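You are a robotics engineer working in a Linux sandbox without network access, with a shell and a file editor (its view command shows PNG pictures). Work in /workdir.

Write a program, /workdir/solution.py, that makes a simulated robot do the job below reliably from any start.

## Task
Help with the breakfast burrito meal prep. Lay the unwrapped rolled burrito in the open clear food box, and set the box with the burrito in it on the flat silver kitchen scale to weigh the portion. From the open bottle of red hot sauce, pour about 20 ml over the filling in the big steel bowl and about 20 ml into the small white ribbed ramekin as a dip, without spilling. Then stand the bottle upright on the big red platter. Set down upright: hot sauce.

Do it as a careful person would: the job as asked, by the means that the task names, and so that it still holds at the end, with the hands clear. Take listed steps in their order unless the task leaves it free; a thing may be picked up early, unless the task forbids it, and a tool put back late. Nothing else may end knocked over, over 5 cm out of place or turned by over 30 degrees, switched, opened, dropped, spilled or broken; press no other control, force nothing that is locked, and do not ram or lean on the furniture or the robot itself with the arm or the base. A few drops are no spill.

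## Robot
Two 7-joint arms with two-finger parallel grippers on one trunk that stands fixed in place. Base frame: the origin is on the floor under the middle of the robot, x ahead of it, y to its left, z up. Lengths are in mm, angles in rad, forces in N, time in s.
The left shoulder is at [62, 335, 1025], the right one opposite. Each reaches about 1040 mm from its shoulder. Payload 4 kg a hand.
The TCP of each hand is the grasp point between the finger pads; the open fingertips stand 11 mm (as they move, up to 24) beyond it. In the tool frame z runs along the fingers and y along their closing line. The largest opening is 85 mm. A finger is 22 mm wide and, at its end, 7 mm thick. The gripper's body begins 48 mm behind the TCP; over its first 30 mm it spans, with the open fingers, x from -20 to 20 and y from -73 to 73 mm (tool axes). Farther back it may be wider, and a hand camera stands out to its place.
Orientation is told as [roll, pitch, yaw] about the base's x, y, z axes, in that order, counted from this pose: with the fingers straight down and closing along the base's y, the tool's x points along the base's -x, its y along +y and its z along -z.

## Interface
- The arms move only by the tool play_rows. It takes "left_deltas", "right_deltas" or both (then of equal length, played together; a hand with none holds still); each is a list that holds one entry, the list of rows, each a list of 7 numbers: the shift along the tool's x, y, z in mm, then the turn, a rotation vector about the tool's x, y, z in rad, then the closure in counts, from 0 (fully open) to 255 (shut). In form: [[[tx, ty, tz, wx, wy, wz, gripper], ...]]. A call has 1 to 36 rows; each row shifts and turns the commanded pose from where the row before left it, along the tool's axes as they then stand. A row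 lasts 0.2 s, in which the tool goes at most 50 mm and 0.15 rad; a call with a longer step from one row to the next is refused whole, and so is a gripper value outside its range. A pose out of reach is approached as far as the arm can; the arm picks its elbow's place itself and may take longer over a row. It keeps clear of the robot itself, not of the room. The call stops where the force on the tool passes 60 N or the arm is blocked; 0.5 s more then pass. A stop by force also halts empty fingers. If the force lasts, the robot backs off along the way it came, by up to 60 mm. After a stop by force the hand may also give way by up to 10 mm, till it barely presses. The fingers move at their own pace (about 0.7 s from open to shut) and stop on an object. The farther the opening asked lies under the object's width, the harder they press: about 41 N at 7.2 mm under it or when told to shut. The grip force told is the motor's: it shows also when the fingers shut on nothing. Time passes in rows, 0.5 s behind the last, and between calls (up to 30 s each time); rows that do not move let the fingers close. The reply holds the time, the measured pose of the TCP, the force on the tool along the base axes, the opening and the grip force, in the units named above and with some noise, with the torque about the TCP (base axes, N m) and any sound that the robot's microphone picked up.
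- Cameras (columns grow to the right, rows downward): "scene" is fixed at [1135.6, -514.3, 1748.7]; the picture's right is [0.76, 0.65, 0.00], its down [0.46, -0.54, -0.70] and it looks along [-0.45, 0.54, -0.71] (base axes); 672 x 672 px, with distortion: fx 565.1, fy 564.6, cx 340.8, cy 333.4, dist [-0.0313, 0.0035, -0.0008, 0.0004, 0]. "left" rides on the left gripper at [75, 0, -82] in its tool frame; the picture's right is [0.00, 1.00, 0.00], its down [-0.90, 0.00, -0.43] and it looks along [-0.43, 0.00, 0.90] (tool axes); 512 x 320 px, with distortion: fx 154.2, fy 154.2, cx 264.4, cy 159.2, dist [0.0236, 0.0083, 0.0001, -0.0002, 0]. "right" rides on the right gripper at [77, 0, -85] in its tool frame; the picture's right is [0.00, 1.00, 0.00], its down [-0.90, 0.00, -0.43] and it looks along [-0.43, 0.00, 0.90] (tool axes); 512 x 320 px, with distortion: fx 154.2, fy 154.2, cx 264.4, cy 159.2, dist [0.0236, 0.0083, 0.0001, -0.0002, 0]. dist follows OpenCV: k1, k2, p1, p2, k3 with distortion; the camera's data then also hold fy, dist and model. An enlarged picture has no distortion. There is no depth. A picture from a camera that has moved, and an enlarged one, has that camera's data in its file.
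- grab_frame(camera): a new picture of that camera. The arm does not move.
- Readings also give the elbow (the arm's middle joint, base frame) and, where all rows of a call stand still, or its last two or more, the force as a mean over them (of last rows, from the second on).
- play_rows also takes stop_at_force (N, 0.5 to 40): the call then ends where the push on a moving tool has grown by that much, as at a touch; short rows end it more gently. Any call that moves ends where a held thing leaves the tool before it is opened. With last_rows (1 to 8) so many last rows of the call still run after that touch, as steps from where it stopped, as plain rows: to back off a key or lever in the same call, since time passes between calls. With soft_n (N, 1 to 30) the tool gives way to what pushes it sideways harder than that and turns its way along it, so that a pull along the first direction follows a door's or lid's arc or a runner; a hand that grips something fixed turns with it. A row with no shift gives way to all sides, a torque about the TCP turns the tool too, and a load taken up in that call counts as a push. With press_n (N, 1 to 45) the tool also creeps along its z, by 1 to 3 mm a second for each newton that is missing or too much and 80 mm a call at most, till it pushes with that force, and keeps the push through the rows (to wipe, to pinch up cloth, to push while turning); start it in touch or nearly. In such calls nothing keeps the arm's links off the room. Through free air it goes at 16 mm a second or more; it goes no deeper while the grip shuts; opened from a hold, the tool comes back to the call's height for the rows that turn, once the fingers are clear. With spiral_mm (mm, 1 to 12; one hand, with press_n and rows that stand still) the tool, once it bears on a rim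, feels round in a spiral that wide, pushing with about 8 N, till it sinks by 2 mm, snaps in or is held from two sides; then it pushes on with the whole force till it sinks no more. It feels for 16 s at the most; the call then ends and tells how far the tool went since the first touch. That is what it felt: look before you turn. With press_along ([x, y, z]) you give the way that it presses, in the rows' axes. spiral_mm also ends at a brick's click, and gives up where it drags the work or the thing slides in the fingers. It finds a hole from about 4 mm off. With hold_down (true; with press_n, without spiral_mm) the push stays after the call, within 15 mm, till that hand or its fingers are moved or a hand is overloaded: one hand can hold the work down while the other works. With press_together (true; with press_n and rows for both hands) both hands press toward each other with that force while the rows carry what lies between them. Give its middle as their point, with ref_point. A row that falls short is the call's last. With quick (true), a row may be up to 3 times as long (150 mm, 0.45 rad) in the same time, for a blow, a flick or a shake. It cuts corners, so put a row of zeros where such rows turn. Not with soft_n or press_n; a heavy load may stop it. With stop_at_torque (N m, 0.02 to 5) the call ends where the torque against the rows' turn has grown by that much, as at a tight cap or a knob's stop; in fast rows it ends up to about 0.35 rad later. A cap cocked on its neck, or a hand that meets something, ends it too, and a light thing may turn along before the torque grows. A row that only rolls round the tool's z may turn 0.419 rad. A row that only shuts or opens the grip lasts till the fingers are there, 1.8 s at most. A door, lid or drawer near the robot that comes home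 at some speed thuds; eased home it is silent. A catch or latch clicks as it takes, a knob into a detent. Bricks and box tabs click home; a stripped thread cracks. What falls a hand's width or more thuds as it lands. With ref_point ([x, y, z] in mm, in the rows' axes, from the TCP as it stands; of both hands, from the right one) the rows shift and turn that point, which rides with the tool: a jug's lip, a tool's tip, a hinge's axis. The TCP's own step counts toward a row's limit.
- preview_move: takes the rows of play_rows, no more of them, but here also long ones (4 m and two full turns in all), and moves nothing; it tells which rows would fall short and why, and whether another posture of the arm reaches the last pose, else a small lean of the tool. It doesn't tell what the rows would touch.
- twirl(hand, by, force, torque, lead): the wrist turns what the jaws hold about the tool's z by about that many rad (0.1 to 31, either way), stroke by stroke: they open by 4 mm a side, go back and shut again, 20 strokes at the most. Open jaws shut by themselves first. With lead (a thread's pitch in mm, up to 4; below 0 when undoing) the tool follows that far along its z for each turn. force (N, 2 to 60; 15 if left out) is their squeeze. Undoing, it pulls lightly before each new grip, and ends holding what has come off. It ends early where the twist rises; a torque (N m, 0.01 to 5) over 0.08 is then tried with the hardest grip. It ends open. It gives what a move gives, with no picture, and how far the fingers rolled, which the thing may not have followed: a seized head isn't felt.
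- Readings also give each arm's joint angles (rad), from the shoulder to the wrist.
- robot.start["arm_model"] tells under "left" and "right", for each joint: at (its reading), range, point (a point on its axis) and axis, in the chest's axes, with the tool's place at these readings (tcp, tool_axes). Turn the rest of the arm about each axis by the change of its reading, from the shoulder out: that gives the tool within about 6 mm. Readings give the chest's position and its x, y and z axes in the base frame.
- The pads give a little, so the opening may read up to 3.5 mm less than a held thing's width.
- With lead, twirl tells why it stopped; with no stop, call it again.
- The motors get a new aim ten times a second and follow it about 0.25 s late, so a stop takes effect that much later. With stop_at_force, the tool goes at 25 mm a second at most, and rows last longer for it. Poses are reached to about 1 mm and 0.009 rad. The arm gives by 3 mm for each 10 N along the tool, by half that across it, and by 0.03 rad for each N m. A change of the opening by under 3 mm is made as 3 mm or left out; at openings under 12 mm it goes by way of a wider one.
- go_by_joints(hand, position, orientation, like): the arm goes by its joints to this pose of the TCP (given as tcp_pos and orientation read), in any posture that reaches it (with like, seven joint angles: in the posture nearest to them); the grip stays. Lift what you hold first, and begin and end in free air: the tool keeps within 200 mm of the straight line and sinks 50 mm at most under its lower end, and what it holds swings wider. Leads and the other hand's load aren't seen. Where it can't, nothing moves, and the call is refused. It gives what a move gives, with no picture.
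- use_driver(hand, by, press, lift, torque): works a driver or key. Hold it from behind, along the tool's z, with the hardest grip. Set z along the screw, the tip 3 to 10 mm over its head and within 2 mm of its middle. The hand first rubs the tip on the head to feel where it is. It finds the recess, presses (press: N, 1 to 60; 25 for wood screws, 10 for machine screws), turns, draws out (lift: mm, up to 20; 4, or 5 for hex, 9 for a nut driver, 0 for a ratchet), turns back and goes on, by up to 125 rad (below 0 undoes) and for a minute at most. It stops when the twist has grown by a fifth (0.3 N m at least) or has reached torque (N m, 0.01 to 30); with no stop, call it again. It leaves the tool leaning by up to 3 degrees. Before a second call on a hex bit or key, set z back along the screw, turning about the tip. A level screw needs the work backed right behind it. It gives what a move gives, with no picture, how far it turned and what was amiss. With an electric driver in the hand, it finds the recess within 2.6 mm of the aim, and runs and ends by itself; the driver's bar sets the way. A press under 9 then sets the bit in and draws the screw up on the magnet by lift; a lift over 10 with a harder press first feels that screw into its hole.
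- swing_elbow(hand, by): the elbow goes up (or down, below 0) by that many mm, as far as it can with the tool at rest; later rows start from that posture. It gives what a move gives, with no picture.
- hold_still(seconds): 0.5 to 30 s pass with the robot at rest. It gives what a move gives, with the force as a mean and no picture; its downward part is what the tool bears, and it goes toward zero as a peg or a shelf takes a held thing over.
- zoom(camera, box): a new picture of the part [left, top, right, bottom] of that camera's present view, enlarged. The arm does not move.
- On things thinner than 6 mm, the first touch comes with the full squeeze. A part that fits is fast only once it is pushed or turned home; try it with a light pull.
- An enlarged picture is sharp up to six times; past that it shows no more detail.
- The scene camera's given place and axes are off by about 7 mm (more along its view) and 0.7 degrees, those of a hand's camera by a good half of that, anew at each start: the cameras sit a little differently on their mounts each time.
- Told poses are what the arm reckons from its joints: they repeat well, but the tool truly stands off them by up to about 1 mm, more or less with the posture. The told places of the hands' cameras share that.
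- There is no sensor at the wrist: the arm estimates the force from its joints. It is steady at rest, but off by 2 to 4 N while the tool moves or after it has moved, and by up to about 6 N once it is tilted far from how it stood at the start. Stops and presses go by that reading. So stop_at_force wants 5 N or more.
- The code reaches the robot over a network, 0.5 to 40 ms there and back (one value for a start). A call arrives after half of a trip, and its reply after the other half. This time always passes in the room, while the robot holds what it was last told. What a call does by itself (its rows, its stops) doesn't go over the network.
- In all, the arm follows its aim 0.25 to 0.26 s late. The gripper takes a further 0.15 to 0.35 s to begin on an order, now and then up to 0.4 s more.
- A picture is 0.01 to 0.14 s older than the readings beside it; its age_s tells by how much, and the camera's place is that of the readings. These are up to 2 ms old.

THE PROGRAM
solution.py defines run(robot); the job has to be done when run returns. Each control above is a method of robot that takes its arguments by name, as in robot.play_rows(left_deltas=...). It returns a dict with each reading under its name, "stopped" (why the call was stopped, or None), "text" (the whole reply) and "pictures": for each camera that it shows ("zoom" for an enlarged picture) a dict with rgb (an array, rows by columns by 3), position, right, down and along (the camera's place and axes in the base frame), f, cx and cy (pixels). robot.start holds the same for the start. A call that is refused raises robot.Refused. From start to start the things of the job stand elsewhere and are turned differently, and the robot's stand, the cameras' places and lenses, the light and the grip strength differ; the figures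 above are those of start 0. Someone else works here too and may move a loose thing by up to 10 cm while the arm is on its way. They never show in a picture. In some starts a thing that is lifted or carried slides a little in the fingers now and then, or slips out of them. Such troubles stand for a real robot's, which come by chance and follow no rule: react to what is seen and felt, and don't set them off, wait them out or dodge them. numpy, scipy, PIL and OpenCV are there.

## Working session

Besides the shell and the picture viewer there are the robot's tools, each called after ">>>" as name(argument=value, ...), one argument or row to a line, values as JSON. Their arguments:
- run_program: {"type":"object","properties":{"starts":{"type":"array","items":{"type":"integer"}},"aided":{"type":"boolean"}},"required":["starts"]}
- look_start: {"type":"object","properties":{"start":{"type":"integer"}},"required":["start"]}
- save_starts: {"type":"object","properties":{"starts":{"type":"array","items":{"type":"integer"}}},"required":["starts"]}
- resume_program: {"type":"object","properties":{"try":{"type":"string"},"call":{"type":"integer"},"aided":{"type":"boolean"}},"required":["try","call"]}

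Start 0 reads:
time: 0.0
left_tcp_pos: [345.9, 149.1, 1223.4]
left_orientation: [0.0, -0.002, -0.002]
left_contact_force: [0.0, 0.0, 0.0]
left_wrist_torque: [0.0, 0.0, 0.0]
left_width: 85.1
left_gripper_force: 0.1
left_joint angles: [0.344, 0.096, -0.253, 1.19, 0.026, 1.857, 2.553]
left_elbow: [98.9, 322.0, 1444.1]
right_tcp_pos: [360.5, -107.4, 1224.1]
right_orientation: [0.002, -0.002, -0.002]
right_contact_force: [0.0, 0.0, 0.0]
right_wrist_torque: [0.0, 0.0, 0.0]
right_width: 85.1
right_gripper_force: 0.0
right_joint angles: [0.604, 0.178, -0.04, 1.089, 0.007, 1.874, 2.499]
right_elbow: [124.0, -292.9, 1439.0]
chest position: [-0.1, -0.1, 1024.9]
chest axes: [[1.0, -0.0004, 0.0], [0.0004, 1.0, 0.0], [0.0, 0.0, 1.0]]
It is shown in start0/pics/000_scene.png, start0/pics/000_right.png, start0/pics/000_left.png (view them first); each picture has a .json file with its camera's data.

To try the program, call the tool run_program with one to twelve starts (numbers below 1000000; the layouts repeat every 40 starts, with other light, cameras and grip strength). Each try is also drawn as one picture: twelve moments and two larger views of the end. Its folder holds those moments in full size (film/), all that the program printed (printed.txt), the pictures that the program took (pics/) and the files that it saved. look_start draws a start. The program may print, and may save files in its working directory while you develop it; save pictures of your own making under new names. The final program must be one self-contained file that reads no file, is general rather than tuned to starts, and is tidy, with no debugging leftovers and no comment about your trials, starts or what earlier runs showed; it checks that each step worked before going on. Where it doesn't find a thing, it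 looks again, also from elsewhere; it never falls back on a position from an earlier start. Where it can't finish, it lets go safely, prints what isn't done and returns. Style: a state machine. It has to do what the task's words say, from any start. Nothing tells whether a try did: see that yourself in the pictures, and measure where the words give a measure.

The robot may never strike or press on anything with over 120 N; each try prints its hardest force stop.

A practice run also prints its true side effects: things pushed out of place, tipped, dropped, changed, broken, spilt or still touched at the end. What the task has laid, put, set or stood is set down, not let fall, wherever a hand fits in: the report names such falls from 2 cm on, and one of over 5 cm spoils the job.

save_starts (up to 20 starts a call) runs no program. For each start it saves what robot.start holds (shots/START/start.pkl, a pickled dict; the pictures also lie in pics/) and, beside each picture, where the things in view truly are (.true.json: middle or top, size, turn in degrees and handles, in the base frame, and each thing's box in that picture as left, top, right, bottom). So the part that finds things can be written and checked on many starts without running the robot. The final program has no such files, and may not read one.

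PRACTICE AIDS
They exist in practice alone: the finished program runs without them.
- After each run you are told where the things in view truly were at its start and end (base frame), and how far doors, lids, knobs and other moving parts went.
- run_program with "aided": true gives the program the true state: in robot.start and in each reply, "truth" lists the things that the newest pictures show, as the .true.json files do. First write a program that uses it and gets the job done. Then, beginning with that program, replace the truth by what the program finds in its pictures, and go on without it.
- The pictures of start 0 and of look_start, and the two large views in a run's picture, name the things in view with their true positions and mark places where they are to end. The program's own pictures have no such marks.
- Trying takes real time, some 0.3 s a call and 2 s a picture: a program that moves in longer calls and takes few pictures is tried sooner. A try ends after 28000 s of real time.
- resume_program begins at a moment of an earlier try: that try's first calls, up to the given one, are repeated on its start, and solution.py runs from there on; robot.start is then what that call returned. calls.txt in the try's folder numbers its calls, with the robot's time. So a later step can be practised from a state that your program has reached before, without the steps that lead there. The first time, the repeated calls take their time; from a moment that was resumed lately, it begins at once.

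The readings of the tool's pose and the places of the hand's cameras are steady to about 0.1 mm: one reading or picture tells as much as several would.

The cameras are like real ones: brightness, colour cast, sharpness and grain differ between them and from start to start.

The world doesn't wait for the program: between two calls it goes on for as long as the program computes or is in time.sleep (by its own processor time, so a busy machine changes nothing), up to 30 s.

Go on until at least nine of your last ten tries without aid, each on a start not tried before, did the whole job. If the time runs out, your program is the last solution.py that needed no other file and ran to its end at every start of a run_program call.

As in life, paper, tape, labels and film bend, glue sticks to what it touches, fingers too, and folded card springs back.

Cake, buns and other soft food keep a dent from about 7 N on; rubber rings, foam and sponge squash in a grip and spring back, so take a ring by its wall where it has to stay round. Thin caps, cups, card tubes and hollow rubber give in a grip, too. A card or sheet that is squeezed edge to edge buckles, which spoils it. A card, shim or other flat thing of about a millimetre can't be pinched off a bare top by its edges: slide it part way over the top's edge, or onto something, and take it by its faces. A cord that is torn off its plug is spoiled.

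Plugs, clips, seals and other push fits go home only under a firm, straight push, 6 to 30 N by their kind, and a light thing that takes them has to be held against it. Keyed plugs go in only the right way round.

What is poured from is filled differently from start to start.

```bash
cd /workdir; ls -laR . | head -50; cat start0/pics/*.json; nproc; free -g; python3 -V; pip list 2>/dev/null
```

```text
.:
total 16
drwxr-xr-x  4 agent agent 4096 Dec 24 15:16 .
drwxr-xr-x 22 root  root  4096 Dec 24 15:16 ..
drwxr-xr-x  2 agent agent 4096 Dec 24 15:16 pics
drwxr-xr-x  3 agent agent 4096 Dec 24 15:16 start0

./pics:
total 8
drwxr-xr-x 2 agent agent 4096 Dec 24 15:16 .
drwxr-xr-x 4 agent agent 4096 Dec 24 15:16 ..

./start0:
total 12
drwxr-xr-x 3 agent agent 4096 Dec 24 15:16 .
drwxr-xr-x 4 agent agent 4096 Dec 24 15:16 ..
drwxr-xr-x 2 agent agent 4096 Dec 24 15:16 pics

./start0/pics:
total 1092
drwxr-xr-x 2 agent agent   4096 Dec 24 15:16 .
drwxr-xr-x 3 agent agent   4096 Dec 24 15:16 ..
-rw-r--r-- 1 agent agent    270 Jan  1  1970 000_left.json
-rw-r--r-- 1 agent agent 259254 Jan  1  1970 000_left.png
-rw-r--r-- 1 agent agent    272 Jan  1  1970 000_right.json
-rw-r--r-- 1 agent agent 254724 Jan  1  1970 000_right.png
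-rw-r--r-- 1 agent agent    275 Jan  1  1970 000_scene.json
-rw-r--r-- 1 agent agent 576552 Jan  1  1970 000_scene.png
{"position": [270.1, 148.7, 1305.5], "right": [0.0016, 1.0, 0.0019], "down": [0.9027, -0.0023, 0.4303], "along": [0.4303, 0.001, -0.9027], "f": 154.2, "cx": 264.4, "cy": 159.2, "fy": 154.2, "dist": [0.0236, 0.0083, 0.0001, -0.0002, 0], "model": "radial", "age_s": 0.018}{"position": [284.6, -106.8, 1309.3], "right": [0.0018, 1.0, 0.0028], "down": [0.9023, -0.0029, 0.4312], "along": [0.4312, 0.0017, -0.9023], "f": 154.2, "cx": 264.4, "cy": 159.2, "fy": 154.2, "dist": [0.0236, 0.0083, 0.0001, -0.0002, 0], "model": "radial", "age_s": 0.032}{"position": [1135.6, -514.3, 1748.7], "right": [0.7632, 0.6461, 0.0], "down": [0.459, -0.5422, -0.7038], "along": [-0.4547, 0.5372, -0.7104], "f": 565.1, "cx": 340.8, "cy": 333.4, "fy": 564.6, "dist": [-0.0313, 0.0035, -0.0008, 0.0004, 0], "model": "radial", "age_s": 0.033}2
               total        used        free      shared  buff/cache   available
Mem:               3           0           3           0           0           3
Swap:              0           0           0
Python 3.13.15
```

View /workdir/start0/pics/000_scene.png

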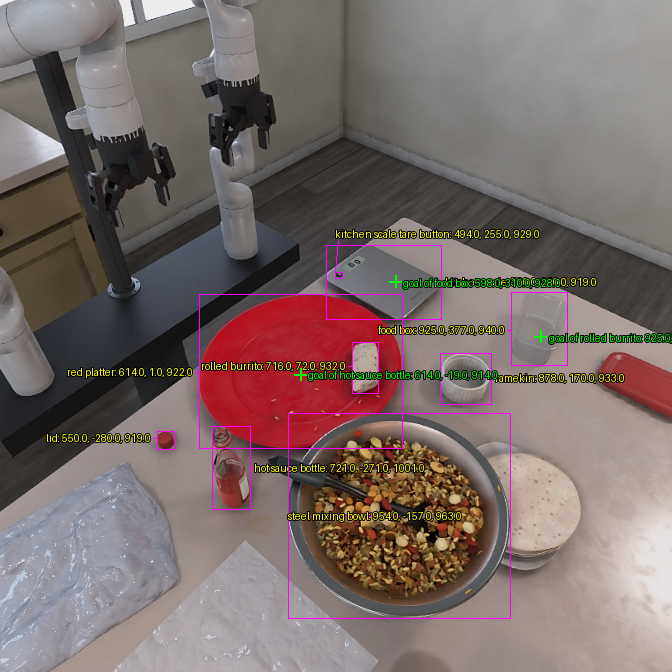

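View /workdir/start0/pics/000_right.png

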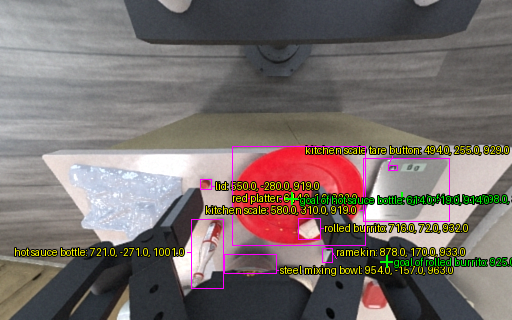

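View /workdir/start0/pics/000_left.png

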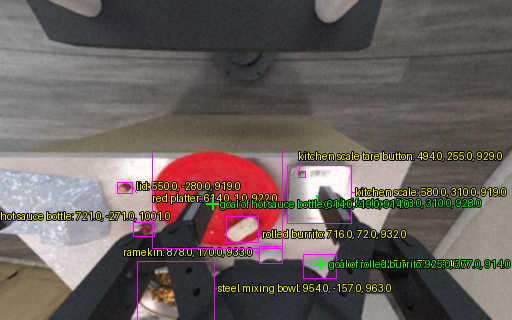

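>>> save_starts(
  starts=[0,1,2,3,4,5,6,7,8,9,10,11,12,13,14,15,16,17,18,19],
)

```text
shots/0: start.pkl, pics/000_scene.true.json, pics/000_right.true.json, pics/000_left.true.json
shots/1: start.pkl, pics/000_scene.true.json, pics/000_right.true.json, pics/000_left.true.json
shots/2: start.pkl, pics/000_scene.true.json, pics/000_right.true.json, pics/000_left.true.json
shots/3: start.pkl, pics/000_scene.true.json, pics/000_right.true.json, pics/000_left.true.json
shots/4: start.pkl, pics/000_scene.true.json, pics/000_right.true.json, pics/000_left.true.json
shots/5: start.pkl, pics/000_scene.true.json, pics/000_right.true.json, pics/000_left.true.json
shots/6: start.pkl, pics/000_scene.true.json, pics/000_right.true.json, pics/000_left.true.json
shots/7: start.pkl, pics/000_scene.true.json, pics/000_right.true.json, pics/000_left.true.json
shots/8: start.pkl, pics/000_scene.true.json, pics/000_right.true.json, pics/000_left.true.json
shots/9: start.pkl, pics/000_scene.true.json, pics/000_right.true.json, pics/000_left.true.json
shots/10: start.pkl, pics/000_scene.true.json, pics/000_right.true.json, pics/000_left.true.json
shots/11: start.pkl, pics/000_scene.true.json, pics/000_right.true.json, pics/000_left.true.json
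shots/12: start.pkl, pics/000_scene.true.json, pics/000_right.true.json, pics/000_left.true.json
shots/13: start.pkl, pics/000_scene.true.json, pics/000_right.true.json, pics/000_left.true.json
shots/14: start.pkl, pics/000_scene.true.json, pics/000_right.true.json, pics/000_left.true.json
shots/15: start.pkl, pics/000_scene.true.json, pics/000_right.true.json, pics/000_left.true.json
shots/16: start.pkl, pics/000_scene.true.json, pics/000_right.true.json, pics/000_left.true.json
shots/17: start.pkl, pics/000_scene.true.json, pics/000_right.true.json, pics/000_left.true.json
shots/18: start.pkl, pics/000_scene.true.json, pics/000_right.true.json, pics/000_left.true.json
shots/19: start.pkl, pics/000_scene.true.json, pics/000_right.true.json, pics/000_left.true.json
```

```bash
cd /workdir; ls; ls shots | head -30; ls -R shots/0; cat shots/0/pics/*scene*.true.json; python3 -c "
import numpy, scipy, cv2, PIL; print(numpy.__version__, scipy.__version__, cv2.__version__, PIL.__version__)"; python3 -c "import matplotlib" ; python3 -c "import sklearn"; python3 -c "import torch"; which gcc g++
```

```text
pics
shots
start0
0
1
10
11
12
13
14
15
16
17
18
19
2
3
4
5
6
7
8
9
shots/0:
pics
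start.pkl

shots/0/pics:
000_left.json
000_left.png
000_left.true.json
000_right.json
000_right.png
000_right.true.json
000_scene.json
000_scene.png
000_scene.true.json
{"time_s": 0.0, "things": [{"name": "rolled burrito", "centre": [716.0, 72.0, 932.0], "corners": [[732.0, 18.0, 939.0], [759.0, 49.0, 942.0], [701.0, 125.0, 928.0], [669.0, 99.0, 936.0]], "top_z": 953.0, "box": [352, 342, 378, 393]}, {"name": "food box", "top": [925.0, 377.0, 914.0], "size": [130.0, 58.0], "yaw": -73.0}, {"name": "food box", "centre": [925.0, 377.0, 940.0], "size": [162.0, 90.0, 61.0], "yaw": -73.0, "tilt": 0, "foot_top_z": [910.0, 971.0], "box": [511, 292, 567, 365]}, {"name": "kitchen scale pan", "top": [598.0, 310.0, 928.0], "size": [146.0, 140.0], "yaw": -90.0}, {"name": "hot sauce bottle", "centre": [721.0, -271.0, 1001.0], "size": [46.0, 46.0, 183.0], "yaw": -163.0, "tilt": 0, "foot_top_z": [910.0, 1093.0], "box": [212, 426, 250, 509]}, {"name": "steel mixing bowl", "centre": [954.0, -157.0, 963.0], "size": [314.0, 314.0, 106.0], "yaw": 180.0, "tilt": 0, "foot_top_z": [910.0, 1015.0], "box": [288, 413, 510, 618]}, {"name": "ramekin", "centre": [878.0, 170.0, 933.0], "size": [90.0, 88.0, 46.0], "yaw": -174.0, "tilt": 0, "foot_top_z": [910.0, 956.0], "box": [440, 353, 491, 404]}, {"name": "red platter", "top": [614.0, -19.0, 914.0], "size": [180.0, 180.0], "yaw": 180.0}, {"name": "kitchen scale tare button", "centre": [494.0, 255.0, 929.0], "handles": [[494.0, 255.0, 931.0]], "moves": "slides", "axis": [0.0, 0.0, -1.0], "now": -0.0, "shut_open": [0.0, 2.0], "box": [335, 272, 342, 278]}, {"name": "lid", "centre": [550.0, -280.0, 919.0], "size": [28.0, 28.0, 18.0], "yaw": 180.0, "tilt": 0, "foot_top_z": [910.0, 928.0], "box": [157, 431, 174, 449]}, {"name": "red platter", "centre": [614.0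, 1.0, 922.0], "size": [380.0, 403.0, 24.0], "yaw": 180.0, "tilt": 0, "foot_top_z": [910.0, 934.0], "box": [199, 294, 402, 448]}, {"name": "kitchen scale", "centre": [580.0, 310.0, 919.0], "size": [170.0, 220.0, 18.0], "yaw": -90.0, "tilt": 0, "foot_top_z": [910.0, 928.0], "box": [326, 245, 441, 319]}]}2.3.5 1.16.1 4.12.0 12.3.0Traceback (most recent call last):
  File "<string>", line 1, in <module>
    import matplotlib
ModuleNotFoundError: No module named 'matplotlib'
Traceback (most recent call last):
  File "<string>", line 1, in <module>
    import sklearn
ModuleNotFoundError: No module named 'sklearn'
Traceback (most recent call last):
  File "<string>", line 1, in <module>
    import torch
ModuleNotFoundError: No module named 'torch'
which: no gcc in (/usr/local/sbin:/usr/local/bin:/usr/sbin:/usr/bin:/sbin:/bin)
which: no g++ in (/usr/local/sbin:/usr/local/bin:/usr/sbin:/usr/bin:/sbin:/bin)
```

>>> save_starts(
  starts=[20,21,22,23,24,25,26,27,28,29,30,31,32,33,34,35,36,37,38,39],
)

```text
shots/20: start.pkl, pics/000_scene.true.json, pics/000_right.true.json, pics/000_left.true.json
shots/21: start.pkl, pics/000_scene.true.json, pics/000_right.true.json, pics/000_left.true.json
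shots/22: start.pkl, pics/000_scene.true.json, pics/000_right.true.json, pics/000_left.true.json
shots/23: start.pkl, pics/000_scene.true.json, pics/000_right.true.json, pics/000_left.true.json
shots/24: start.pkl, pics/000_scene.true.json, pics/000_right.true.json, pics/000_left.true.json
shots/25: start.pkl, pics/000_scene.true.json, pics/000_right.true.json, pics/000_left.true.json
shots/26: start.pkl, pics/000_scene.true.json, pics/000_right.true.json, pics/000_left.true.json
shots/27: start.pkl, pics/000_scene.true.json, pics/000_right.true.json, pics/000_left.true.json
shots/28: start.pkl, pics/000_scene.true.json, pics/000_right.true.json, pics/000_left.true.json
shots/29: start.pkl, pics/000_scene.true.json, pics/000_right.true.json, pics/000_left.true.json
shots/30: start.pkl, pics/000_scene.true.json, pics/000_right.true.json, pics/000_left.true.json
shots/31: start.pkl, pics/000_scene.true.json, pics/000_right.true.json, pics/000_left.true.json
shots/32: start.pkl, pics/000_scene.true.json, pics/000_right.true.json, pics/000_left.true.json
shots/33: start.pkl, pics/000_scene.true.json, pics/000_right.true.json, pics/000_left.true.json
shots/34: start.pkl, pics/000_scene.true.json, pics/000_right.true.json, pics/000_left.true.json
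shots/35: start.pkl, pics/000_scene.true.json, pics/000_right.true.json, pics/000_left.true.json
shots/36: start.pkl, pics/000_scene.true.json, pics/000_right.true.json, pics/000_left.true.json
shots/37: start.pkl, pics/000_scene.true.json, pics/000_right.true.json, pics/000_left.true.json
shots/38: start.pkl, pics/000_scene.true.json, pics/000_right.true.json, pics/000_left.true.json
shots/39: start.pkl, pics/000_scene.true.json, pics/000_right.true.json, pics/000_left.true.json
```

```bash
cd /workdir; mkdir -p dev v; cat > dev/common.py <<'E'
import pickle, json, numpy as np, cv2
def load(s):
    st=pickle.load(open(f'/workdir/shots/{s}/start.pkl','rb'))
    tr={}
    for c in ['scene','left','right']:
        for t in json.load(open(f'/workdir/shots/{s}/pics/000_{c}.true.json'))['things']:
            k=t['name']+('_top' if 'top' in t else '')
            tr.setdefault(k,t)
    return st,tr
def save(n,rgb): cv2.imwrite('/workdir/v/'+n,np.ascontiguousarray(rgb[...,::-1]))
def mont(ims,cols):
    h=max(i.shape[0] for i in ims); w=max(i.shape[1] for i in ims)
    rows=(len(ims)+cols-1)//cols
    o=np.zeros((rows*h,cols*w,3),np.uint8)
    for k,i in enumerate(ims):
        if i.ndim==2: i=np.dstack([i]*3)
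        o[k//cols*h:k//cols*h+i.shape[0],k%cols*w:k%cols*w+i.shape[1]]=i
    return o
E
cd dev; python3 -c "
from common import *
st,tr=load(0)
for k,v in st.items():
    if k!='pictures': print(k,v)
for k,v in st['pictures'].items(): print(k,{a:b for a,b in v.items() if a!='rgb'})
for g in range(2):
    ims=[]
    for s in range(g*6,g*6+6):
        st,tr=load(s); im=st['pictures']['scene']['rgb'].copy(); cv2.putText(im,str(s),(5,25),0,1,(255,255,0),2); ims.append(im)
    save(f'm{g}.png',mont(ims,3))
"
```

```text
stopped None
text time: 0.0
left_tcp_pos: [345.9, 149.1, 1223.4]
left_orientation: [0.0, -0.002, -0.002]
left_contact_force: [0.0, 0.0, 0.0]
left_wrist_torque: [0.0, 0.0, 0.0]
left_width: 85.1
left_gripper_force: 0.1
left_joint angles: [0.344, 0.096, -0.253, 1.19, 0.026, 1.857, 2.553]
left_elbow: [98.9, 322.0, 1444.1]
right_tcp_pos: [360.5, -107.4, 1224.1]
right_orientation: [0.002, -0.002, -0.002]
right_contact_force: [0.0, 0.0, 0.0]
right_wrist_torque: [0.0, 0.0, 0.0]
right_width: 85.1
right_gripper_force: 0.0
right_joint angles: [0.604, 0.178, -0.04, 1.089, 0.007, 1.874, 2.499]
right_elbow: [124.0, -292.9, 1439.0]
chest position: [-0.1, -0.1, 1024.9]
chest axes: [[1.0, -0.0004, 0.0], [0.0004, 1.0, 0.0], [0.0, 0.0, 1.0]]
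time 0.0
left_tcp_pos [345.9, 149.1, 1223.4]
left_orientation [0.0, -0.002, -0.002]
left_contact_force [0.0, 0.0, 0.0]
left_wrist_torque [0.0, 0.0, 0.0]
left_width 85.1
left_gripper_force 0.1
left_joint angles [0.344, 0.096, -0.253, 1.19, 0.026, 1.857, 2.553]
left_elbow [98.9, 322.0, 1444.1]
right_tcp_pos [360.5, -107.4, 1224.1]
right_orientation [0.002, -0.002, -0.002]
right_contact_force [0.0, 0.0, 0.0]
right_wrist_torque [0.0, 0.0, 0.0]
right_width 85.1
right_gripper_force 0.0
right_joint angles [0.604, 0.178, -0.04, 1.089, 0.007, 1.874, 2.499]
right_elbow [124.0, -292.9, 1439.0]
chest position [-0.1, -0.1, 1024.9]
chest axes [[1.0, -0.0004, 0.0], [0.0004, 1.0, 0.0], [0.0, 0.0, 1.0]]
arm_model {'left': {'at': [0.34418, 0.09669, -0.2536, 1.19031, 0.02635, 1.8572, 2.55342], 'range': [[-3.05433, 3.05433], [-2.19911, 2.19911], [-3.05433, 3.05433], [0.03491, 2.53073], [-3.05433, 3.05433], [-2.04204, 2.04204], [-3.05433, 3.05433]], 'point': [[60.0, 330.0, -128.4], [61.8, 335.1, 0.0], [83.1, 334.2, 209.4], [98.6, 322.1, 418.9], [261.2, 205.7, 478.1], [345.6, 149.0, 508.0], [345.6, 149.0, 340.6]], 'axis': [[0.0, 0.0, -1.0], [0.3375, 0.9413, 0.0], [0.0909, -0.0326, 0.9953], [0.5617, 0.827, -0.0242], [0.7973, -0.5333, 0.2828], [0.5557, 0.8314, 0.0011], [0.0009, 0.0007, -1.0]], 'slides': [False, False, False, False, False, False, False], 'tcp': [345.8, 149.1, 198.5], 'tool_axes': [[-1.0, 0.0011, -0.0009], [0.0011, 1.0, 0.0007], [0.0009, 0.0007, -1.0]]}, 'right': {'at': [0.60336, 0.17733, -0.04049, 1.08821, 0.00716, 1.87396, 2.49914], 'range': [[-3.05433, 3.05433], [-2.19911, 2.19911], [-3.05433, 3.05433], [0.03491, 2.53073], [-3.05433, 3.05433], [-2.04204, 2.04204], [-3.05433, 3.05433]], 'point': [[60.0, -330.0, -128.4], [63.1, -334.4, 0.0], [97.2, -318.6, 207.1], [123.9, -292.5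, 414.2], [279.4, -168.5, 476.9], [360.3, -107.9, 508.8], [360.5, -107.5, 341.3]], 'axis': [[0.0, 0.0, 1.0], [-0.5674, 0.8234, 0.0], [-0.1452, -0.1, -0.9843], [-0.5998, 0.8001, 0.0071], [-0.7644, -0.5703, -0.3007], [-0.5981, 0.8014, 0.0003], [-0.0017, -0.0017, 1.0]], 'slides': [False, False, False, False, False, False, False], 'tcp': [360.7, -107.3, 199.3], 'tool_axes': [[-1.0, 0.0013, -0.0017], [0.0013, 1.0, 0.0017], [0.0017, 0.0017, -1.0]]}}
scene {'position': array([1135.6, -514.3, 1748.7]), 'right': array([0.7632, 0.6461, 0.    ]), 'down': array([ 0.459 , -0.5422, -0.7038]), 'along': array([-0.4547,  0.5372, -0.7104]), 'f': 565.1, 'cx': 340.8, 'cy': 333.4, 'fy': 564.6, 'dist': array([-0.0313,  0.0035, -0.0008,  0.0004,  0.    ]), 'model': 'radial', 'age_s': 0.033}
right {'position': array([ 284.6, -106.8, 1309.3]), 'right': array([0.0018, 1.    , 0.0028]), 'down': array([ 0.9023, -0.0029,  0.4312]), 'along': array([ 0.4312,  0.0017, -0.9023]), 'f': 154.2, 'cx': 264.4, 'cy': 159.2, 'fy': 154.2, 'dist': array([ 0.0236,  0.0083,  0.0001, -0.0002,  0.    ]), 'model': 'radial', 'age_s': 0.032}
left {'position': array([ 270.1,  148.7, 1305.5]), 'right': array([0.0016, 1.    , 0.0019]), 'down': array([ 0.9027, -0.0023,  0.4303]), 'along': array([ 0.4303,  0.001 , -0.9027]), 'f': 154.2, 'cx': 264.4, 'cy': 159.2, 'fy': 154.2, 'dist': array([ 0.0236,  0.0083,  0.0001, -0.0002,  0.    ]), 'model': 'radial', 'age_s': 0.018}
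```

View /workdir/v/m0.png

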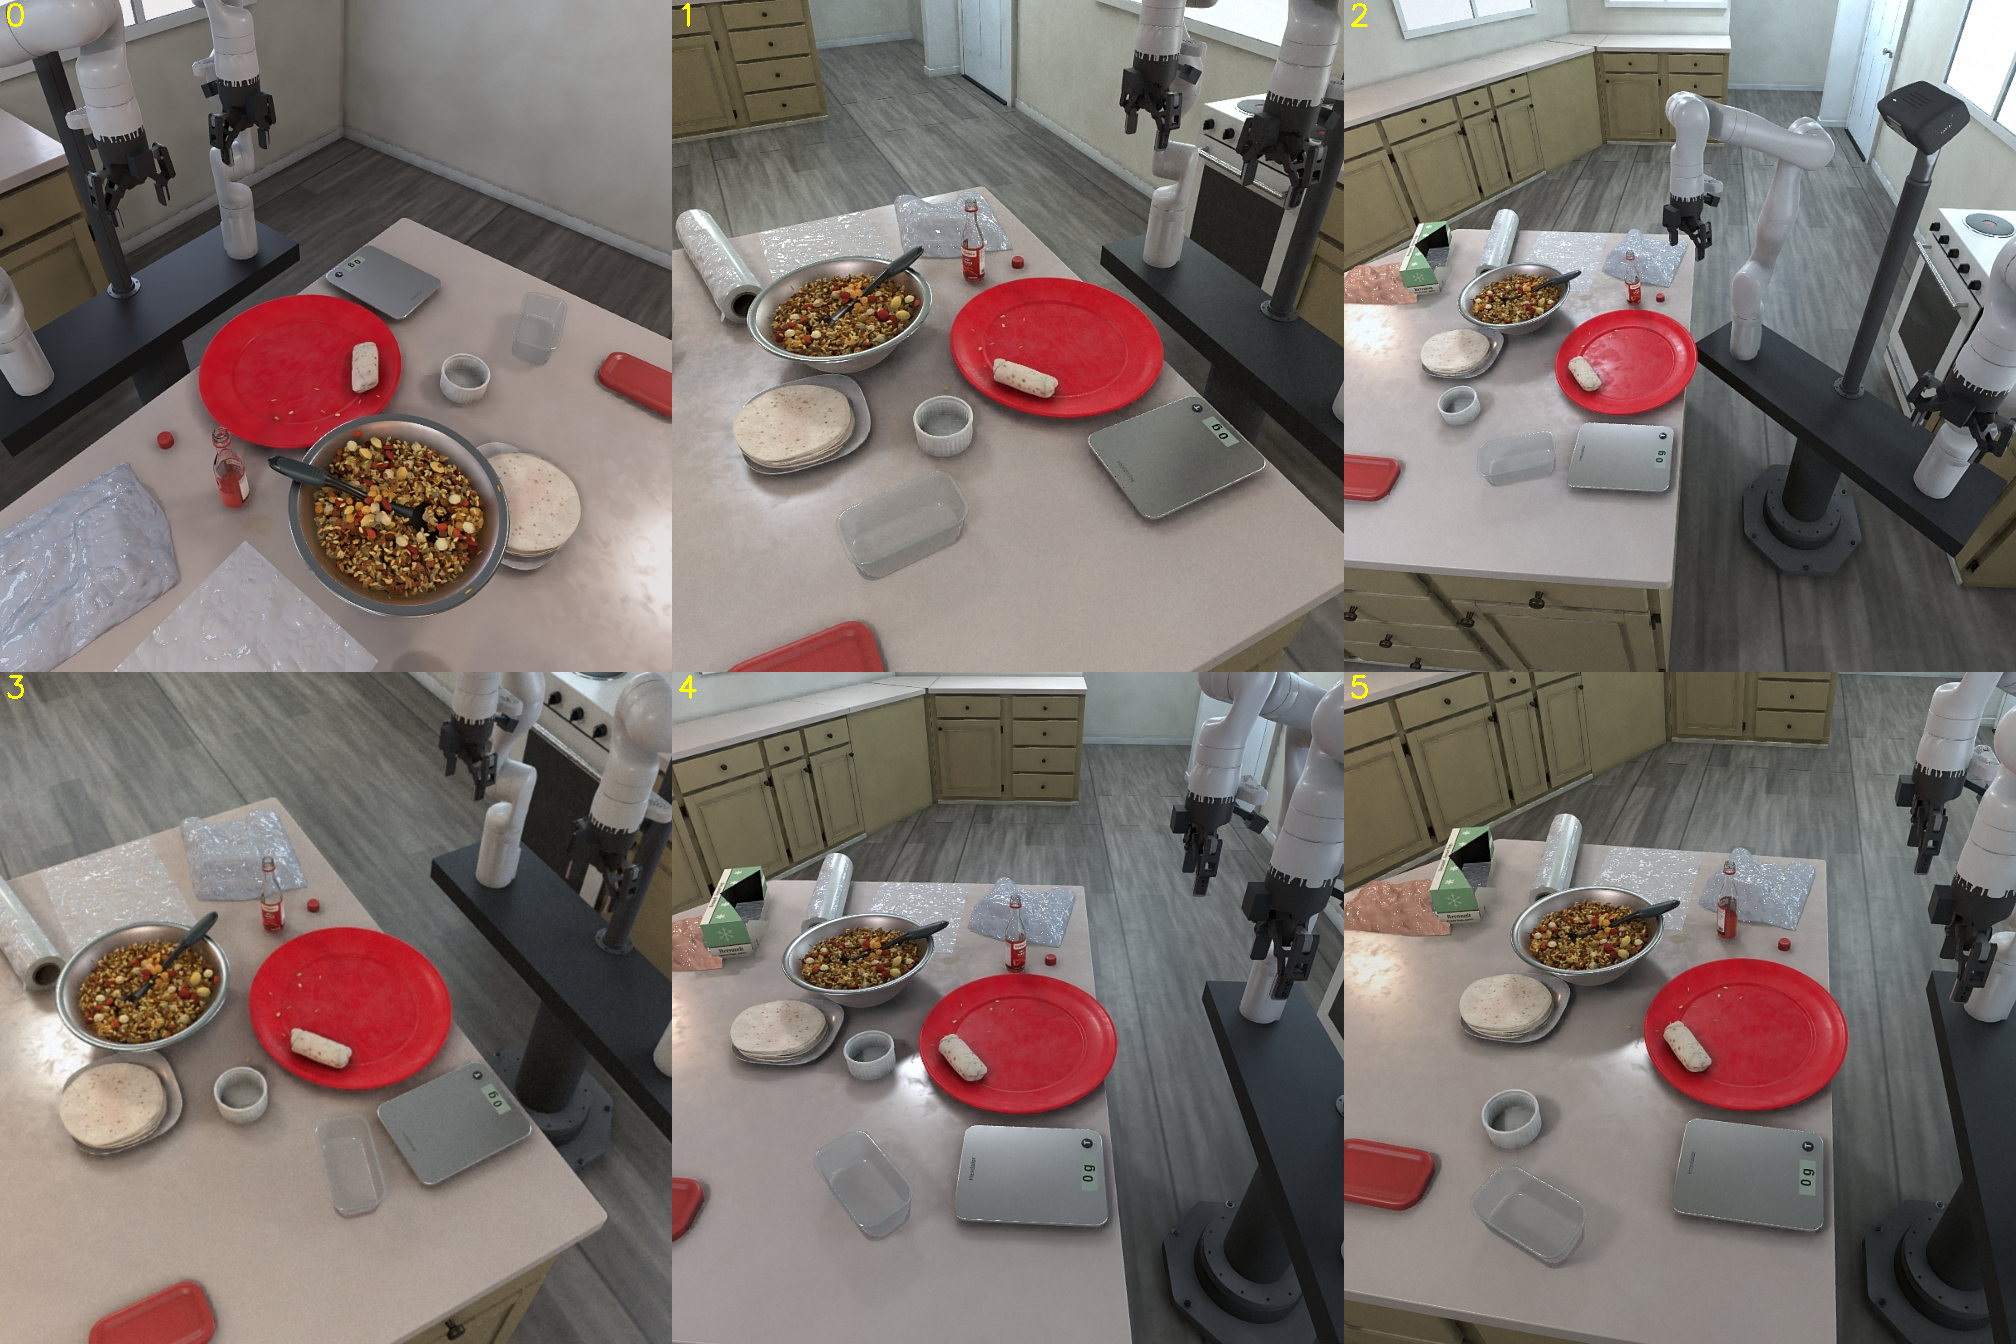

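```bash
cd /workdir/dev; python3 -c "
from common import *
for s in range(40):
    st,tr=load(s)
    def c(n):
        t=tr.get(n)
        if not t: return 'NA'
        return '%d,%d'%tuple(t['centre'][:2])+('/%d'%t['yaw'] if 'yaw' in t else '')
    b=tr['rolled burrito']; co=np.array(b['corners'])
    d=(co[2]+co[3]-co[0]-co[1])/2
    print(s,'z',tr['hot sauce bottle']['foot_top_z'][0],'bur',c('rolled burrito'),'%d'%(np.degrees(np.arctan2(d[1],d[0]))%180),'box',c('food box'),'sc',c('kitchen scale'),'bot',c('hot sauce bottle'),'bowl',c('steel mixing bowl'),'ram',c('ramekin'),'pl',c('red platter'),'lid',c('lid'))
for s in range(0,40,4):
    st,tr=load(s)
    print(s,[tr[n]['size'] for n in ['food box','hot sauce bottle','steel mixing bowl','ramekin','red platter','kitchen scale']],tr['rolled burrito']['top_z'],st['pictures']['scene']['position'],st['pictures']['scene']['f'],st['pictures']['left']['f'],st['left_tcp_pos'],st['chest position'])
"
```

```text
0 z 910.0 bur 716,72 127 box 925,377/-73 sc 580,310/-90 bot 721,-271/-163 bowl 954,-157/180 ram 878,170/-174 pl 614,1/180 lid 550,-280/180
1 z 910.0 bur 716,122 127 box 987,320/3 sc 580,360/-90 bot 657,-224/126 bowl 954,-107/180 ram 875,168/5 pl 614,51/180 lid 550,-230/180
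2 z 910.0 bur 593,-420 82 box 844,-284/-28 sc NA bot 296,-597/174 bowl 599,-750/135 ram 880,-528/-48 pl 470,-398/135 lid 226,-552/135
3 z 910.0 bur 766,72 127 box 833,313/-106 sc 630,310/-90 bot 699,-268/141 bowl 1004,-157/180 ram 930,100/180 pl NA lid 600,-280/180
4 z 910.0 bur 766,72 127 box 870,358/134 sc 630,310/-90 bot 681,-251/-140 bowl 1004,-157/180 ram 934,77/108 pl 664,1/180 lid 600,-280/180
5 z 910.0 bur 716,72 127 box 878,443/-21 sc 580,310/-90 bot 681,-311/55 bowl 954,-157/180 ram 970,276/45 pl 614,1/180 lid 550,-280/180
6 z 910.0 bur 716,-78 127 box 796,209/51 sc 580,160/-90 bot 641,-462/114 bowl 954,-307/180 ram 1006,102/135 pl 614,-149/180 lid NA
7 z 910.0 bur 716,122 127 box 854,441/-91 sc 580,360/-90 bot 681,-254/168 bowl 954,-107/180 ram 872,182/-76 pl 614,51/180 lid 550,-230/180
8 z 910.0 bur 766,122 127 box 862,483/-83 sc NA bot 661,-230/-88 bowl 1004,-107/180 ram 930,150/180 pl 664,51/180 lid 600,-230/180
9 z 910.0 bur 716,172 127 box 802,600/-143 sc 580,410/-90 bot 640,-174/-84 bowl 954,-57/180 ram 885,287/-44 pl 614,101/180 lid 550,-180/180
10 z 910.0 bur 766,172 127 box 856,452/118 sc NA bot 681,-209/153 bowl 1004,-57/180 ram 948,233/-173 pl NA lid 600,-180/180
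11 z 910.0 bur 716,172 127 box 841,474/-138 sc NA bot 678,-207/-14 bowl 954,-57/180 ram 946,277/-177 pl 614,101/180 lid 550,-180/180
12 z 910.0 bur 561,451 173 box 507,832/156 sc 297,523/-45 bot 764,196/112 bowl 891,458/-135 ram 711,774/-29 pl 540,329/-135 lid 693,85/-135
13 z 910.0 bur 716,122 127 box 858,391/28 sc 580,360/-90 bot 638,-201/-39 bowl 954,-107/180 ram 898,194/86 pl 614,51/180 lid 550,-230/180
14 z 910.0 bur 561,451 173 box 481,821/-67 sc 297,523/-45 bot 766,132/23 bowl 891,458/-135 ram 700,762/122 pl 539,329/-135 lid 693,85/-135
15 z 910.0 bur 716,172 127 box 882,530/-48 sc NA bot 717,-212/-85 bowl 954,-57/180 ram 873,377/92 pl 614,101/180 lid 550,-180/180
16 z 910.0 bur 766,72 127 box 953,327/133 sc NA bot 730,-259/37 bowl 1004,-157/180 ram 927,138/25 pl NA lid 600,-280/180
17 z 910.0 bur 716,122 127 box 887,481/161 sc 580,360/-90 bot 642,-263/-138 bowl 954,-107/180 ram 880,150/180 pl 614,51/180 lid 550,-230/180
18 z 910.0 bur 716,72 127 box 933,349/-177 sc 580,310/-90 bot 666,-262/162 bowl 954,-157/180 ram 963,203/-24 pl 614,1/180 lid 550,-280/180
19 z 910.0 bur 716,122 127 box 925,436/89 sc 580,360/-90 bot 693,-265/-3 bowl 954,-107/180 ram 953,260/-13 pl 614,51/180 lid 550,-230/180
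20 z 910.0 bur 716,22 127 box 947,372/136 sc 580,260/-90 bot 628,-323/177 bowl 954,-207/180 ram 916,120/-94 pl 614,-49/180 lid 550,-330/180
21 z 910.0 bur 716,122 127 box 826,532/131 sc 580,360/-90 bot 654,-211/124 bowl 954,-107/180 ram 919,231/-126 pl 614,51/180 lid 550,-230/180
22 z 910.0 bur 716,22 127 box 940,364/-107 sc 580,260/-90 bot 608,-367/-16 bowl 954,-207/180 ram 939,139/-151 pl 614,-49/180 lid 550,-330/180
23 z 910.0 bur 716,122 127 box 951,298/46 sc 580,360/-90 bot 620,-244/127 bowl 954,-107/180 ram 880,150/180 pl 614,51/180 lid 550,-230/180
24 z 910.0 bur 716,172 127 box 922,477/-100 sc NA bot 694,-178/122 bowl 954,-57/180 ram 892,180/-20 pl 614,101/180 lid 550,-180/180
25 z 910.0 bur 716,122 127 box 841,350/170 sc 580,360/-90 bot 718,-264/-117 bowl 954,-107/180 ram 889,122/79 pl 614,51/180 lid 550,-230/180
26 z 910.0 bur 716,172 127 box 770,588/-166 sc 580,410/-90 bot 665,-200/-45 bowl 954,-57/180 ram 861,399/-97 pl 614,101/180 lid 550,-180/180
27 z 910.0 bur 716,172 127 box 794,571/111 sc 580,410/-90 bot 498,-142/3 bowl 954,-57/180 ram 932,281/108 pl 614,101/180 lid 550,-180/180
28 z 910.0 bur 716,72 127 box 912,303/-146 sc 580,310/-90 bot 659,-286/-122 bowl 954,-157/180 ram 891,130/-92 pl 614,1/180 lid 550,-280/180
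29 z 910.0 bur 716,122 127 box 865,475/-176 sc 580,360/-90 bot 613,-195/-81 bowl 954,-107/180 ram 917,241/-103 pl 614,51/180 lid 550,-230/180
30 z 910.0 bur 716,122 127 box 982,314/-81 sc 580,360/-90 bot 643,-255/97 bowl 954,-107/180 ram 904,130/92 pl 614,51/180 lid 550,-230/180
31 z 910.0 bur 716,122 127 box 881,394/36 sc 580,360/-90 bot 613,-195/103 bowl 954,-107/180 ram 992,232/140 pl 614,51/180 lid 550,-230/180
32 z 910.0 bur 716,22 127 box 822,364/164 sc 580,260/-90 bot 609,-370/84 bowl 954,-207/180 ram 993,150/167 pl 614,-49/180 lid 550,-330/180
33 z 910.0 bur 557,-455 83 box 957,-312/-54 sc 629,-191/-135 bot 267,-711/133 bowl 564,-785/135 ram 890,-554/-8 pl 435,-433/135 lid 191,-587/135
34 z 910.0 bur 716,122 127 box 829,465/-2 sc 580,360/-90 bot 606,-230/-107 bowl 954,-107/180 ram 892,346/-80 pl 614,51/180 lid 550,-230/180
35 z 910.0 bur 716,72 127 box 888,304/41 sc 580,310/-90 bot 628,-260/68 bowl 954,-157/180 ram 901,99/-173 pl 614,1/180 lid 550,-280/180
36 z 910.0 bur 716,22 127 box 946,384/140 sc 580,260/-90 bot 708,-360/138 bowl 954,-207/180 ram 980,196/121 pl 614,-49/180 lid 550,-330/180
37 z 910.0 bur 716,122 127 box 967,267/176 sc 580,360/-90 bot 713,-225/-94 bowl 954,-107/180 ram 880,150/180 pl 614,51/180 lid 550,-230/180
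38 z 910.0 bur 716,22 127 box 821,258/160 sc 580,260/-90 bot 621,-297/54 bowl 954,-207/180 ram 1006,149/-95 pl 614,-49/180 lid 550,-330/180
39 z 910.0 bur 593,-420 82 box 912,-225/146 sc 665,-156/-135 bot 305,-622/132 bowl 599,-750/135 ram 912,-489/94 pl 470,-398/135 lid 226,-552/135
0 [[162.0, 90.0, 61.0], [46.0, 46.0, 183.0], [314.0, 314.0, 106.0], [90.0, 88.0, 46.0], [380.0, 403.0, 24.0], [170.0, 220.0, 18.0]] 953.0 [1135.6 -514.3 1748.7] 565.1 154.2 [345.9, 149.1, 1223.4] [-0.1, -0.1, 1024.9]
4 [[162.0, 90.0, 61.0], [46.0, 46.0, 183.0], [314.0, 314.0, 106.0], [90.0, 88.0, 46.0], [380.0, 403.0, 24.0], [170.0, 220.0, 18.0]] 953.0 [ 629.5  813.7 1648.1] 560.9 154.2 [323.4, 191.9, 1223.4] [-0.0, -0.0, 1025.0]Traceback (most recent call last):
  File "<string>", line 14, in <module>
    print(s,[tr[n]['size'] for n in ['food box','hot sauce bottle','steel mixing bowl','ramekin','red platter','kitchen scale']],tr['rolled burrito']['top_z'],st['pictures']['scene']['position'],st['pictures']['scene']['f'],st['pictures']['left']['f'],st['left_tcp_pos'],st['chest position'])
             ~~^^^
KeyError: 'kitchen scale'
```

```bash
cd /workdir/dev; python3 -c "
from common import *
for g in range(3):
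    ims=[]
    for s in range(6+g*12,min(40,6+g*12+12)):
        st,tr=load(s); im=st['pictures']['scene']['rgb'].copy(); cv2.putText(im,str(s),(5,25),0,1,(255,255,0),2); ims.append(cv2.resize(im,(500,500),interpolation=cv2.INTER_AREA))
    save(f'm{g}.png',mont(ims,4))
for s in range(40):
    st,tr=load(s)
    P=st['pictures']
    print(s,P['scene']['position'],P['scene']['f'],P['left']['f'],P['left']['rgb'].shape[:2],st['left_tcp_pos'],st['right_tcp_pos'],st['left_orientation'],st['right_orientation'])
"
```

```text
0 [1135.6 -514.3 1748.7] 565.1 154.2 (320, 512) [345.9, 149.1, 1223.4] [360.5, -107.4, 1224.1] [0.0, -0.002, -0.002] [0.002, -0.002, -0.002]
1 [1055.4  795.  1627.3] 612.9 154.2 (320, 512) [327.0, 186.2, 1223.2] [367.3, -80.5, 1223.1] [0.0, 0.0, 0.0] [0.0, 0.0, 0.0]
2 [ 975.9  397.1 1833. ] 481.5 154.2 (320, 512) [373.6, 335.5, 1223.6] [304.3, -345.3, 1223.5] [0.0, 0.0, 0.0] [0.0, 0.0, 0.0]
3 [1115.7  807.4 2049.3] 761.9 154.2 (320, 512) [325.9, 188.6, 1223.5] [344.2, -152.0, 1223.5] [0.0, 0.0, 0.002] [0.0, 0.0, -0.002]
4 [ 629.5  813.7 1648.1] 560.9 154.2 (320, 512) [323.4, 191.9, 1223.4] [365.6, -87.7, 1223.9] [0.0, 0.0, 0.0] [0.001, 0.002, -0.003]
5 [ 582.9  825.3 1740.4] 612.1 154.2 (320, 512) [339.4, 161.5, 1223.8] [361.1, -104.9, 1252.1] [0.0, 0.0, -0.002] [0.0, 0.0, -0.002]
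6 [ 906.   782.  2046.6] 822.2 154.2 (320, 512) [367.7, 80.2, 1223.1] [336.8, -167.7, 1223.7] [0.0, 0.001, -0.002] [0.0, 0.0, 0.0]
7 [ 798.6  804.  1779.1] 601.3 154.2 (320, 512) [329.7, 180.3, 1223.7] [371.3, -59.6, 1223.7] [0.0, 0.0, -0.002] [0.0, 0.0, 0.0]
8 [-219.4  915.  1641.6] 818.7 154.2 (320, 512) [322.3, 194.6, 1223.5] [369.3, -69.9, 1223.3] [0.0, 0.0, -0.002] [0.0, 0.0, -0.002]
9 [ -66.5  826.7 1315.6] 610.1 154.2 (320, 512) [338.5, 311.6, 1223.3] [374.5, -30.7, 1223.4] [0.0, 0.0, 0.0] [0.002, 0.004, -0.005]
10 [1102.2 -469.5 1775.5] 538.2 154.2 (320, 512) [325.2, 189.3, 1252.2] [361.5, -102.7, 1223.8] [0.0, 0.0, -0.002] [0.001, 0.0, 0.0]
11 [ 718.1 -749.2 2070.5] 842.9 154.2 (320, 512) [311.3, 210.3, 1223.6] [372.0, -57.1, 1224.3] [-0.002, 0.002, -0.004] [0.003, 0.0, -0.003]
12 [1006.1 -101.8 1797.3] 563.8 154.2 (320, 512) [314.1, 336.0, 1245.4] [373.4, 43.8, 1223.6] [0.0, -0.002, 0.0] [0.0, 0.0, 0.0]
13 [ 293.4 -466.9 1724.7] 669.2 154.2 (320, 512) [314.0, 206.5, 1223.0] [369.3, -71.6, 1223.5] [0.002, 0.002, 0.0] [0.0, 0.0, 0.0]
14 [1049.7  -72.8 1792.1] 555.6 154.2 (320, 512) [299.6, 452.9, 1223.2] [375.5, 20.0, 1222.9] [-0.002, 0.002, -0.002] [-0.002, 0.001, 0.0]
15 [-374.2 1241.2 1959.1] 874.0 154.2 (320, 512) [322.0, 195.1, 1224.0] [374.7, -36.5, 1223.3] [0.0, -0.009, -0.002] [0.0, 0.0, 0.0]
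16 [1010.8  697.8 1768. ] 575.4 154.2 (320, 512) [336.1, 167.4, 1258.2] [353.5, -127.7, 1223.4] [-0.002, -0.001, -0.003] [-0.002, 0.002, 0.0]
17 [ 750.2 1094.7 2046.4] 833.8 154.2 (320, 512) [323.9, 192.1, 1247.9] [371.2, -59.5, 1251.4] [-0.002, -0.002, -0.002] [0.002, 0.0, 0.0]
18 [1284.3  334.5 1824.5] 600.2 154.2 (320, 512) [331.0, 178.8, 1223.4] [364.0, -94.2, 1223.6] [0.0, 0.0, 0.0] [0.002, 0.0, -0.002]
19 [1259.1  268.6 1908.6] 655.4 154.2 (320, 512) [315.4, 205.2, 1223.3] [366.2, -88.3, 1223.4] [0.0, 0.0, -0.002] [0.0, -0.002, -0.002]
20 [ 679.7  906.5 1619.2] 576.8 154.2 (320, 512) [342.3, 156.0, 1223.4] [348.7, -141.4, 1223.5] [0.0, 0.0, -0.002] [0.0, 0.0, -0.002]
21 [1222.2 -499.7 1646.8] 542.5 154.2 (320, 512) [326.6, 185.9, 1223.1] [363.0, -97.6, 1223.7] [0.0, 0.002, -0.002] [0.0, 0.0, -0.002]
22 [ 839.4  820.6 1743.6] 612.8 154.2 (320, 512) [355.8, 121.8, 1223.4] [359.9, -108.2, 1223.4] [0.0, 0.0, -0.002] [0.0, 0.0, 0.0]
23 [1270.1  935.7 1929.9] 864.9 154.2 (320, 512) [325.1, 191.0, 1223.7] [353.7, -127.6, 1223.7] [0.0, -0.001, 0.0] [0.0, -0.002, 0.0]
24 [ 597.3  924.8 1703.5] 584.0 154.2 (320, 512) [309.1, 214.1, 1252.9] [367.0, -82.3, 1223.6] [0.002, 0.0, -0.004] [0.0, 0.0, -0.002]
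25 [ 157.4  749.7 2006.4] 819.2 154.2 (320, 512) [328.3, 183.4, 1223.6] [360.4, -107.9, 1223.4] [0.0, 0.0, -0.002] [0.0, 0.0, 0.0]
26 [ 511.  -962.2 1806.1] 874.0 154.2 (320, 512) [349.9, 298.8, 1223.5] [371.8, -58.9, 1223.3] [-0.003, 0.0, -0.003] [0.0, 0.0, 0.0]
27 [1316.4  280.6 1982.4] 646.3 154.2 (320, 512) [338.9, 311.2, 1223.2] [365.2, -88.5, 1223.4] [0.002, 0.0, 0.0] [0.0, 0.002, -0.002]
28 [ 573.5  690.8 1767.3] 584.1 154.2 (320, 512) [339.2, 163.1, 1223.4] [359.4, -111.4, 1223.7] [0.0, 0.0, 0.002] [0.0, 0.0, -0.002]
29 [ 298.8 -494.  1735.4] 650.8 154.2 (320, 512) [331.9, 177.6, 1224.1] [367.5, -80.6, 1223.8] [-0.002, 0.0, 0.0] [0.0, 0.0, -0.002]
30 [ 632.3  736.9 1784.5] 563.7 154.2 (320, 512) [326.7, 185.9, 1244.7] [352.8, -128.3, 1223.1] [0.0, 0.0, 0.0] [-0.003, 0.002, 0.002]
31 [1019.4  863.  1601.9] 604.5 154.2 (320, 512) [319.7, 198.2, 1246.1] [366.3, -81.6, 1223.7] [0.0, 0.0, -0.002] [0.0, 0.0, 0.0]
32 [1075.5  719.5 1733.8] 629.3 154.2 (320, 512) [332.1, 176.7, 1223.2] [340.0, -161.5, 1223.5] [0.002, 0.001, 0.0] [0.0, 0.0, -0.003]
33 [1043.  495. 1964.] 772.2 154.2 (320, 512) [375.6, -25.0, 1223.7] [275.1, -367.7, 1223.4] [0.0, 0.0, 0.0] [0.0, -0.002, 0.004]
34 [ 234.2  538.5 1876.6] 663.0 154.2 (320, 512) [317.7, 200.1, 1223.2] [373.3, -47.5, 1223.7] [0.0, 0.001, -0.004] [0.001, 0.0, -0.002]
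35 [ 788.9  789.8 1666.5] 598.3 154.2 (320, 512) [348.7, 141.6, 1251.5] [345.4, -150.5, 1223.3] [0.0, 0.0, 0.0] [0.0, 0.0, -0.003]
36 [1.4498e+03 1.4000e+00 1.8284e+03] 558.4 154.2 (320, 512) [348.3, 141.9, 1223.5] [356.8, -120.2, 1223.6] [0.0, 0.0, -0.002] [0.0, 0.0, -0.002]
37 [ 297.6 -508.7 1631.1] 745.5 154.2 (320, 512) [336.9, 167.3, 1223.4] [357.0, -120.5, 1223.1] [0.0, 0.0, 0.0] [0.0, 0.0, -0.002]
38 [1423.9  365.4 1578.9] 675.8 154.2 (320, 512) [344.5, 150.8, 1223.8] [357.8, -117.0, 1223.1] [0.0, -0.002, -0.001] [0.0, 0.0, 0.0]
39 [1263.1 -386.6 1812.3] 599.1 154.2 (320, 512) [373.4, -46.5, 1223.9] [339.8, -424.2, 1223.3] [0.0, -0.002, 0.0] [0.0, 0.0, 0.0]
```

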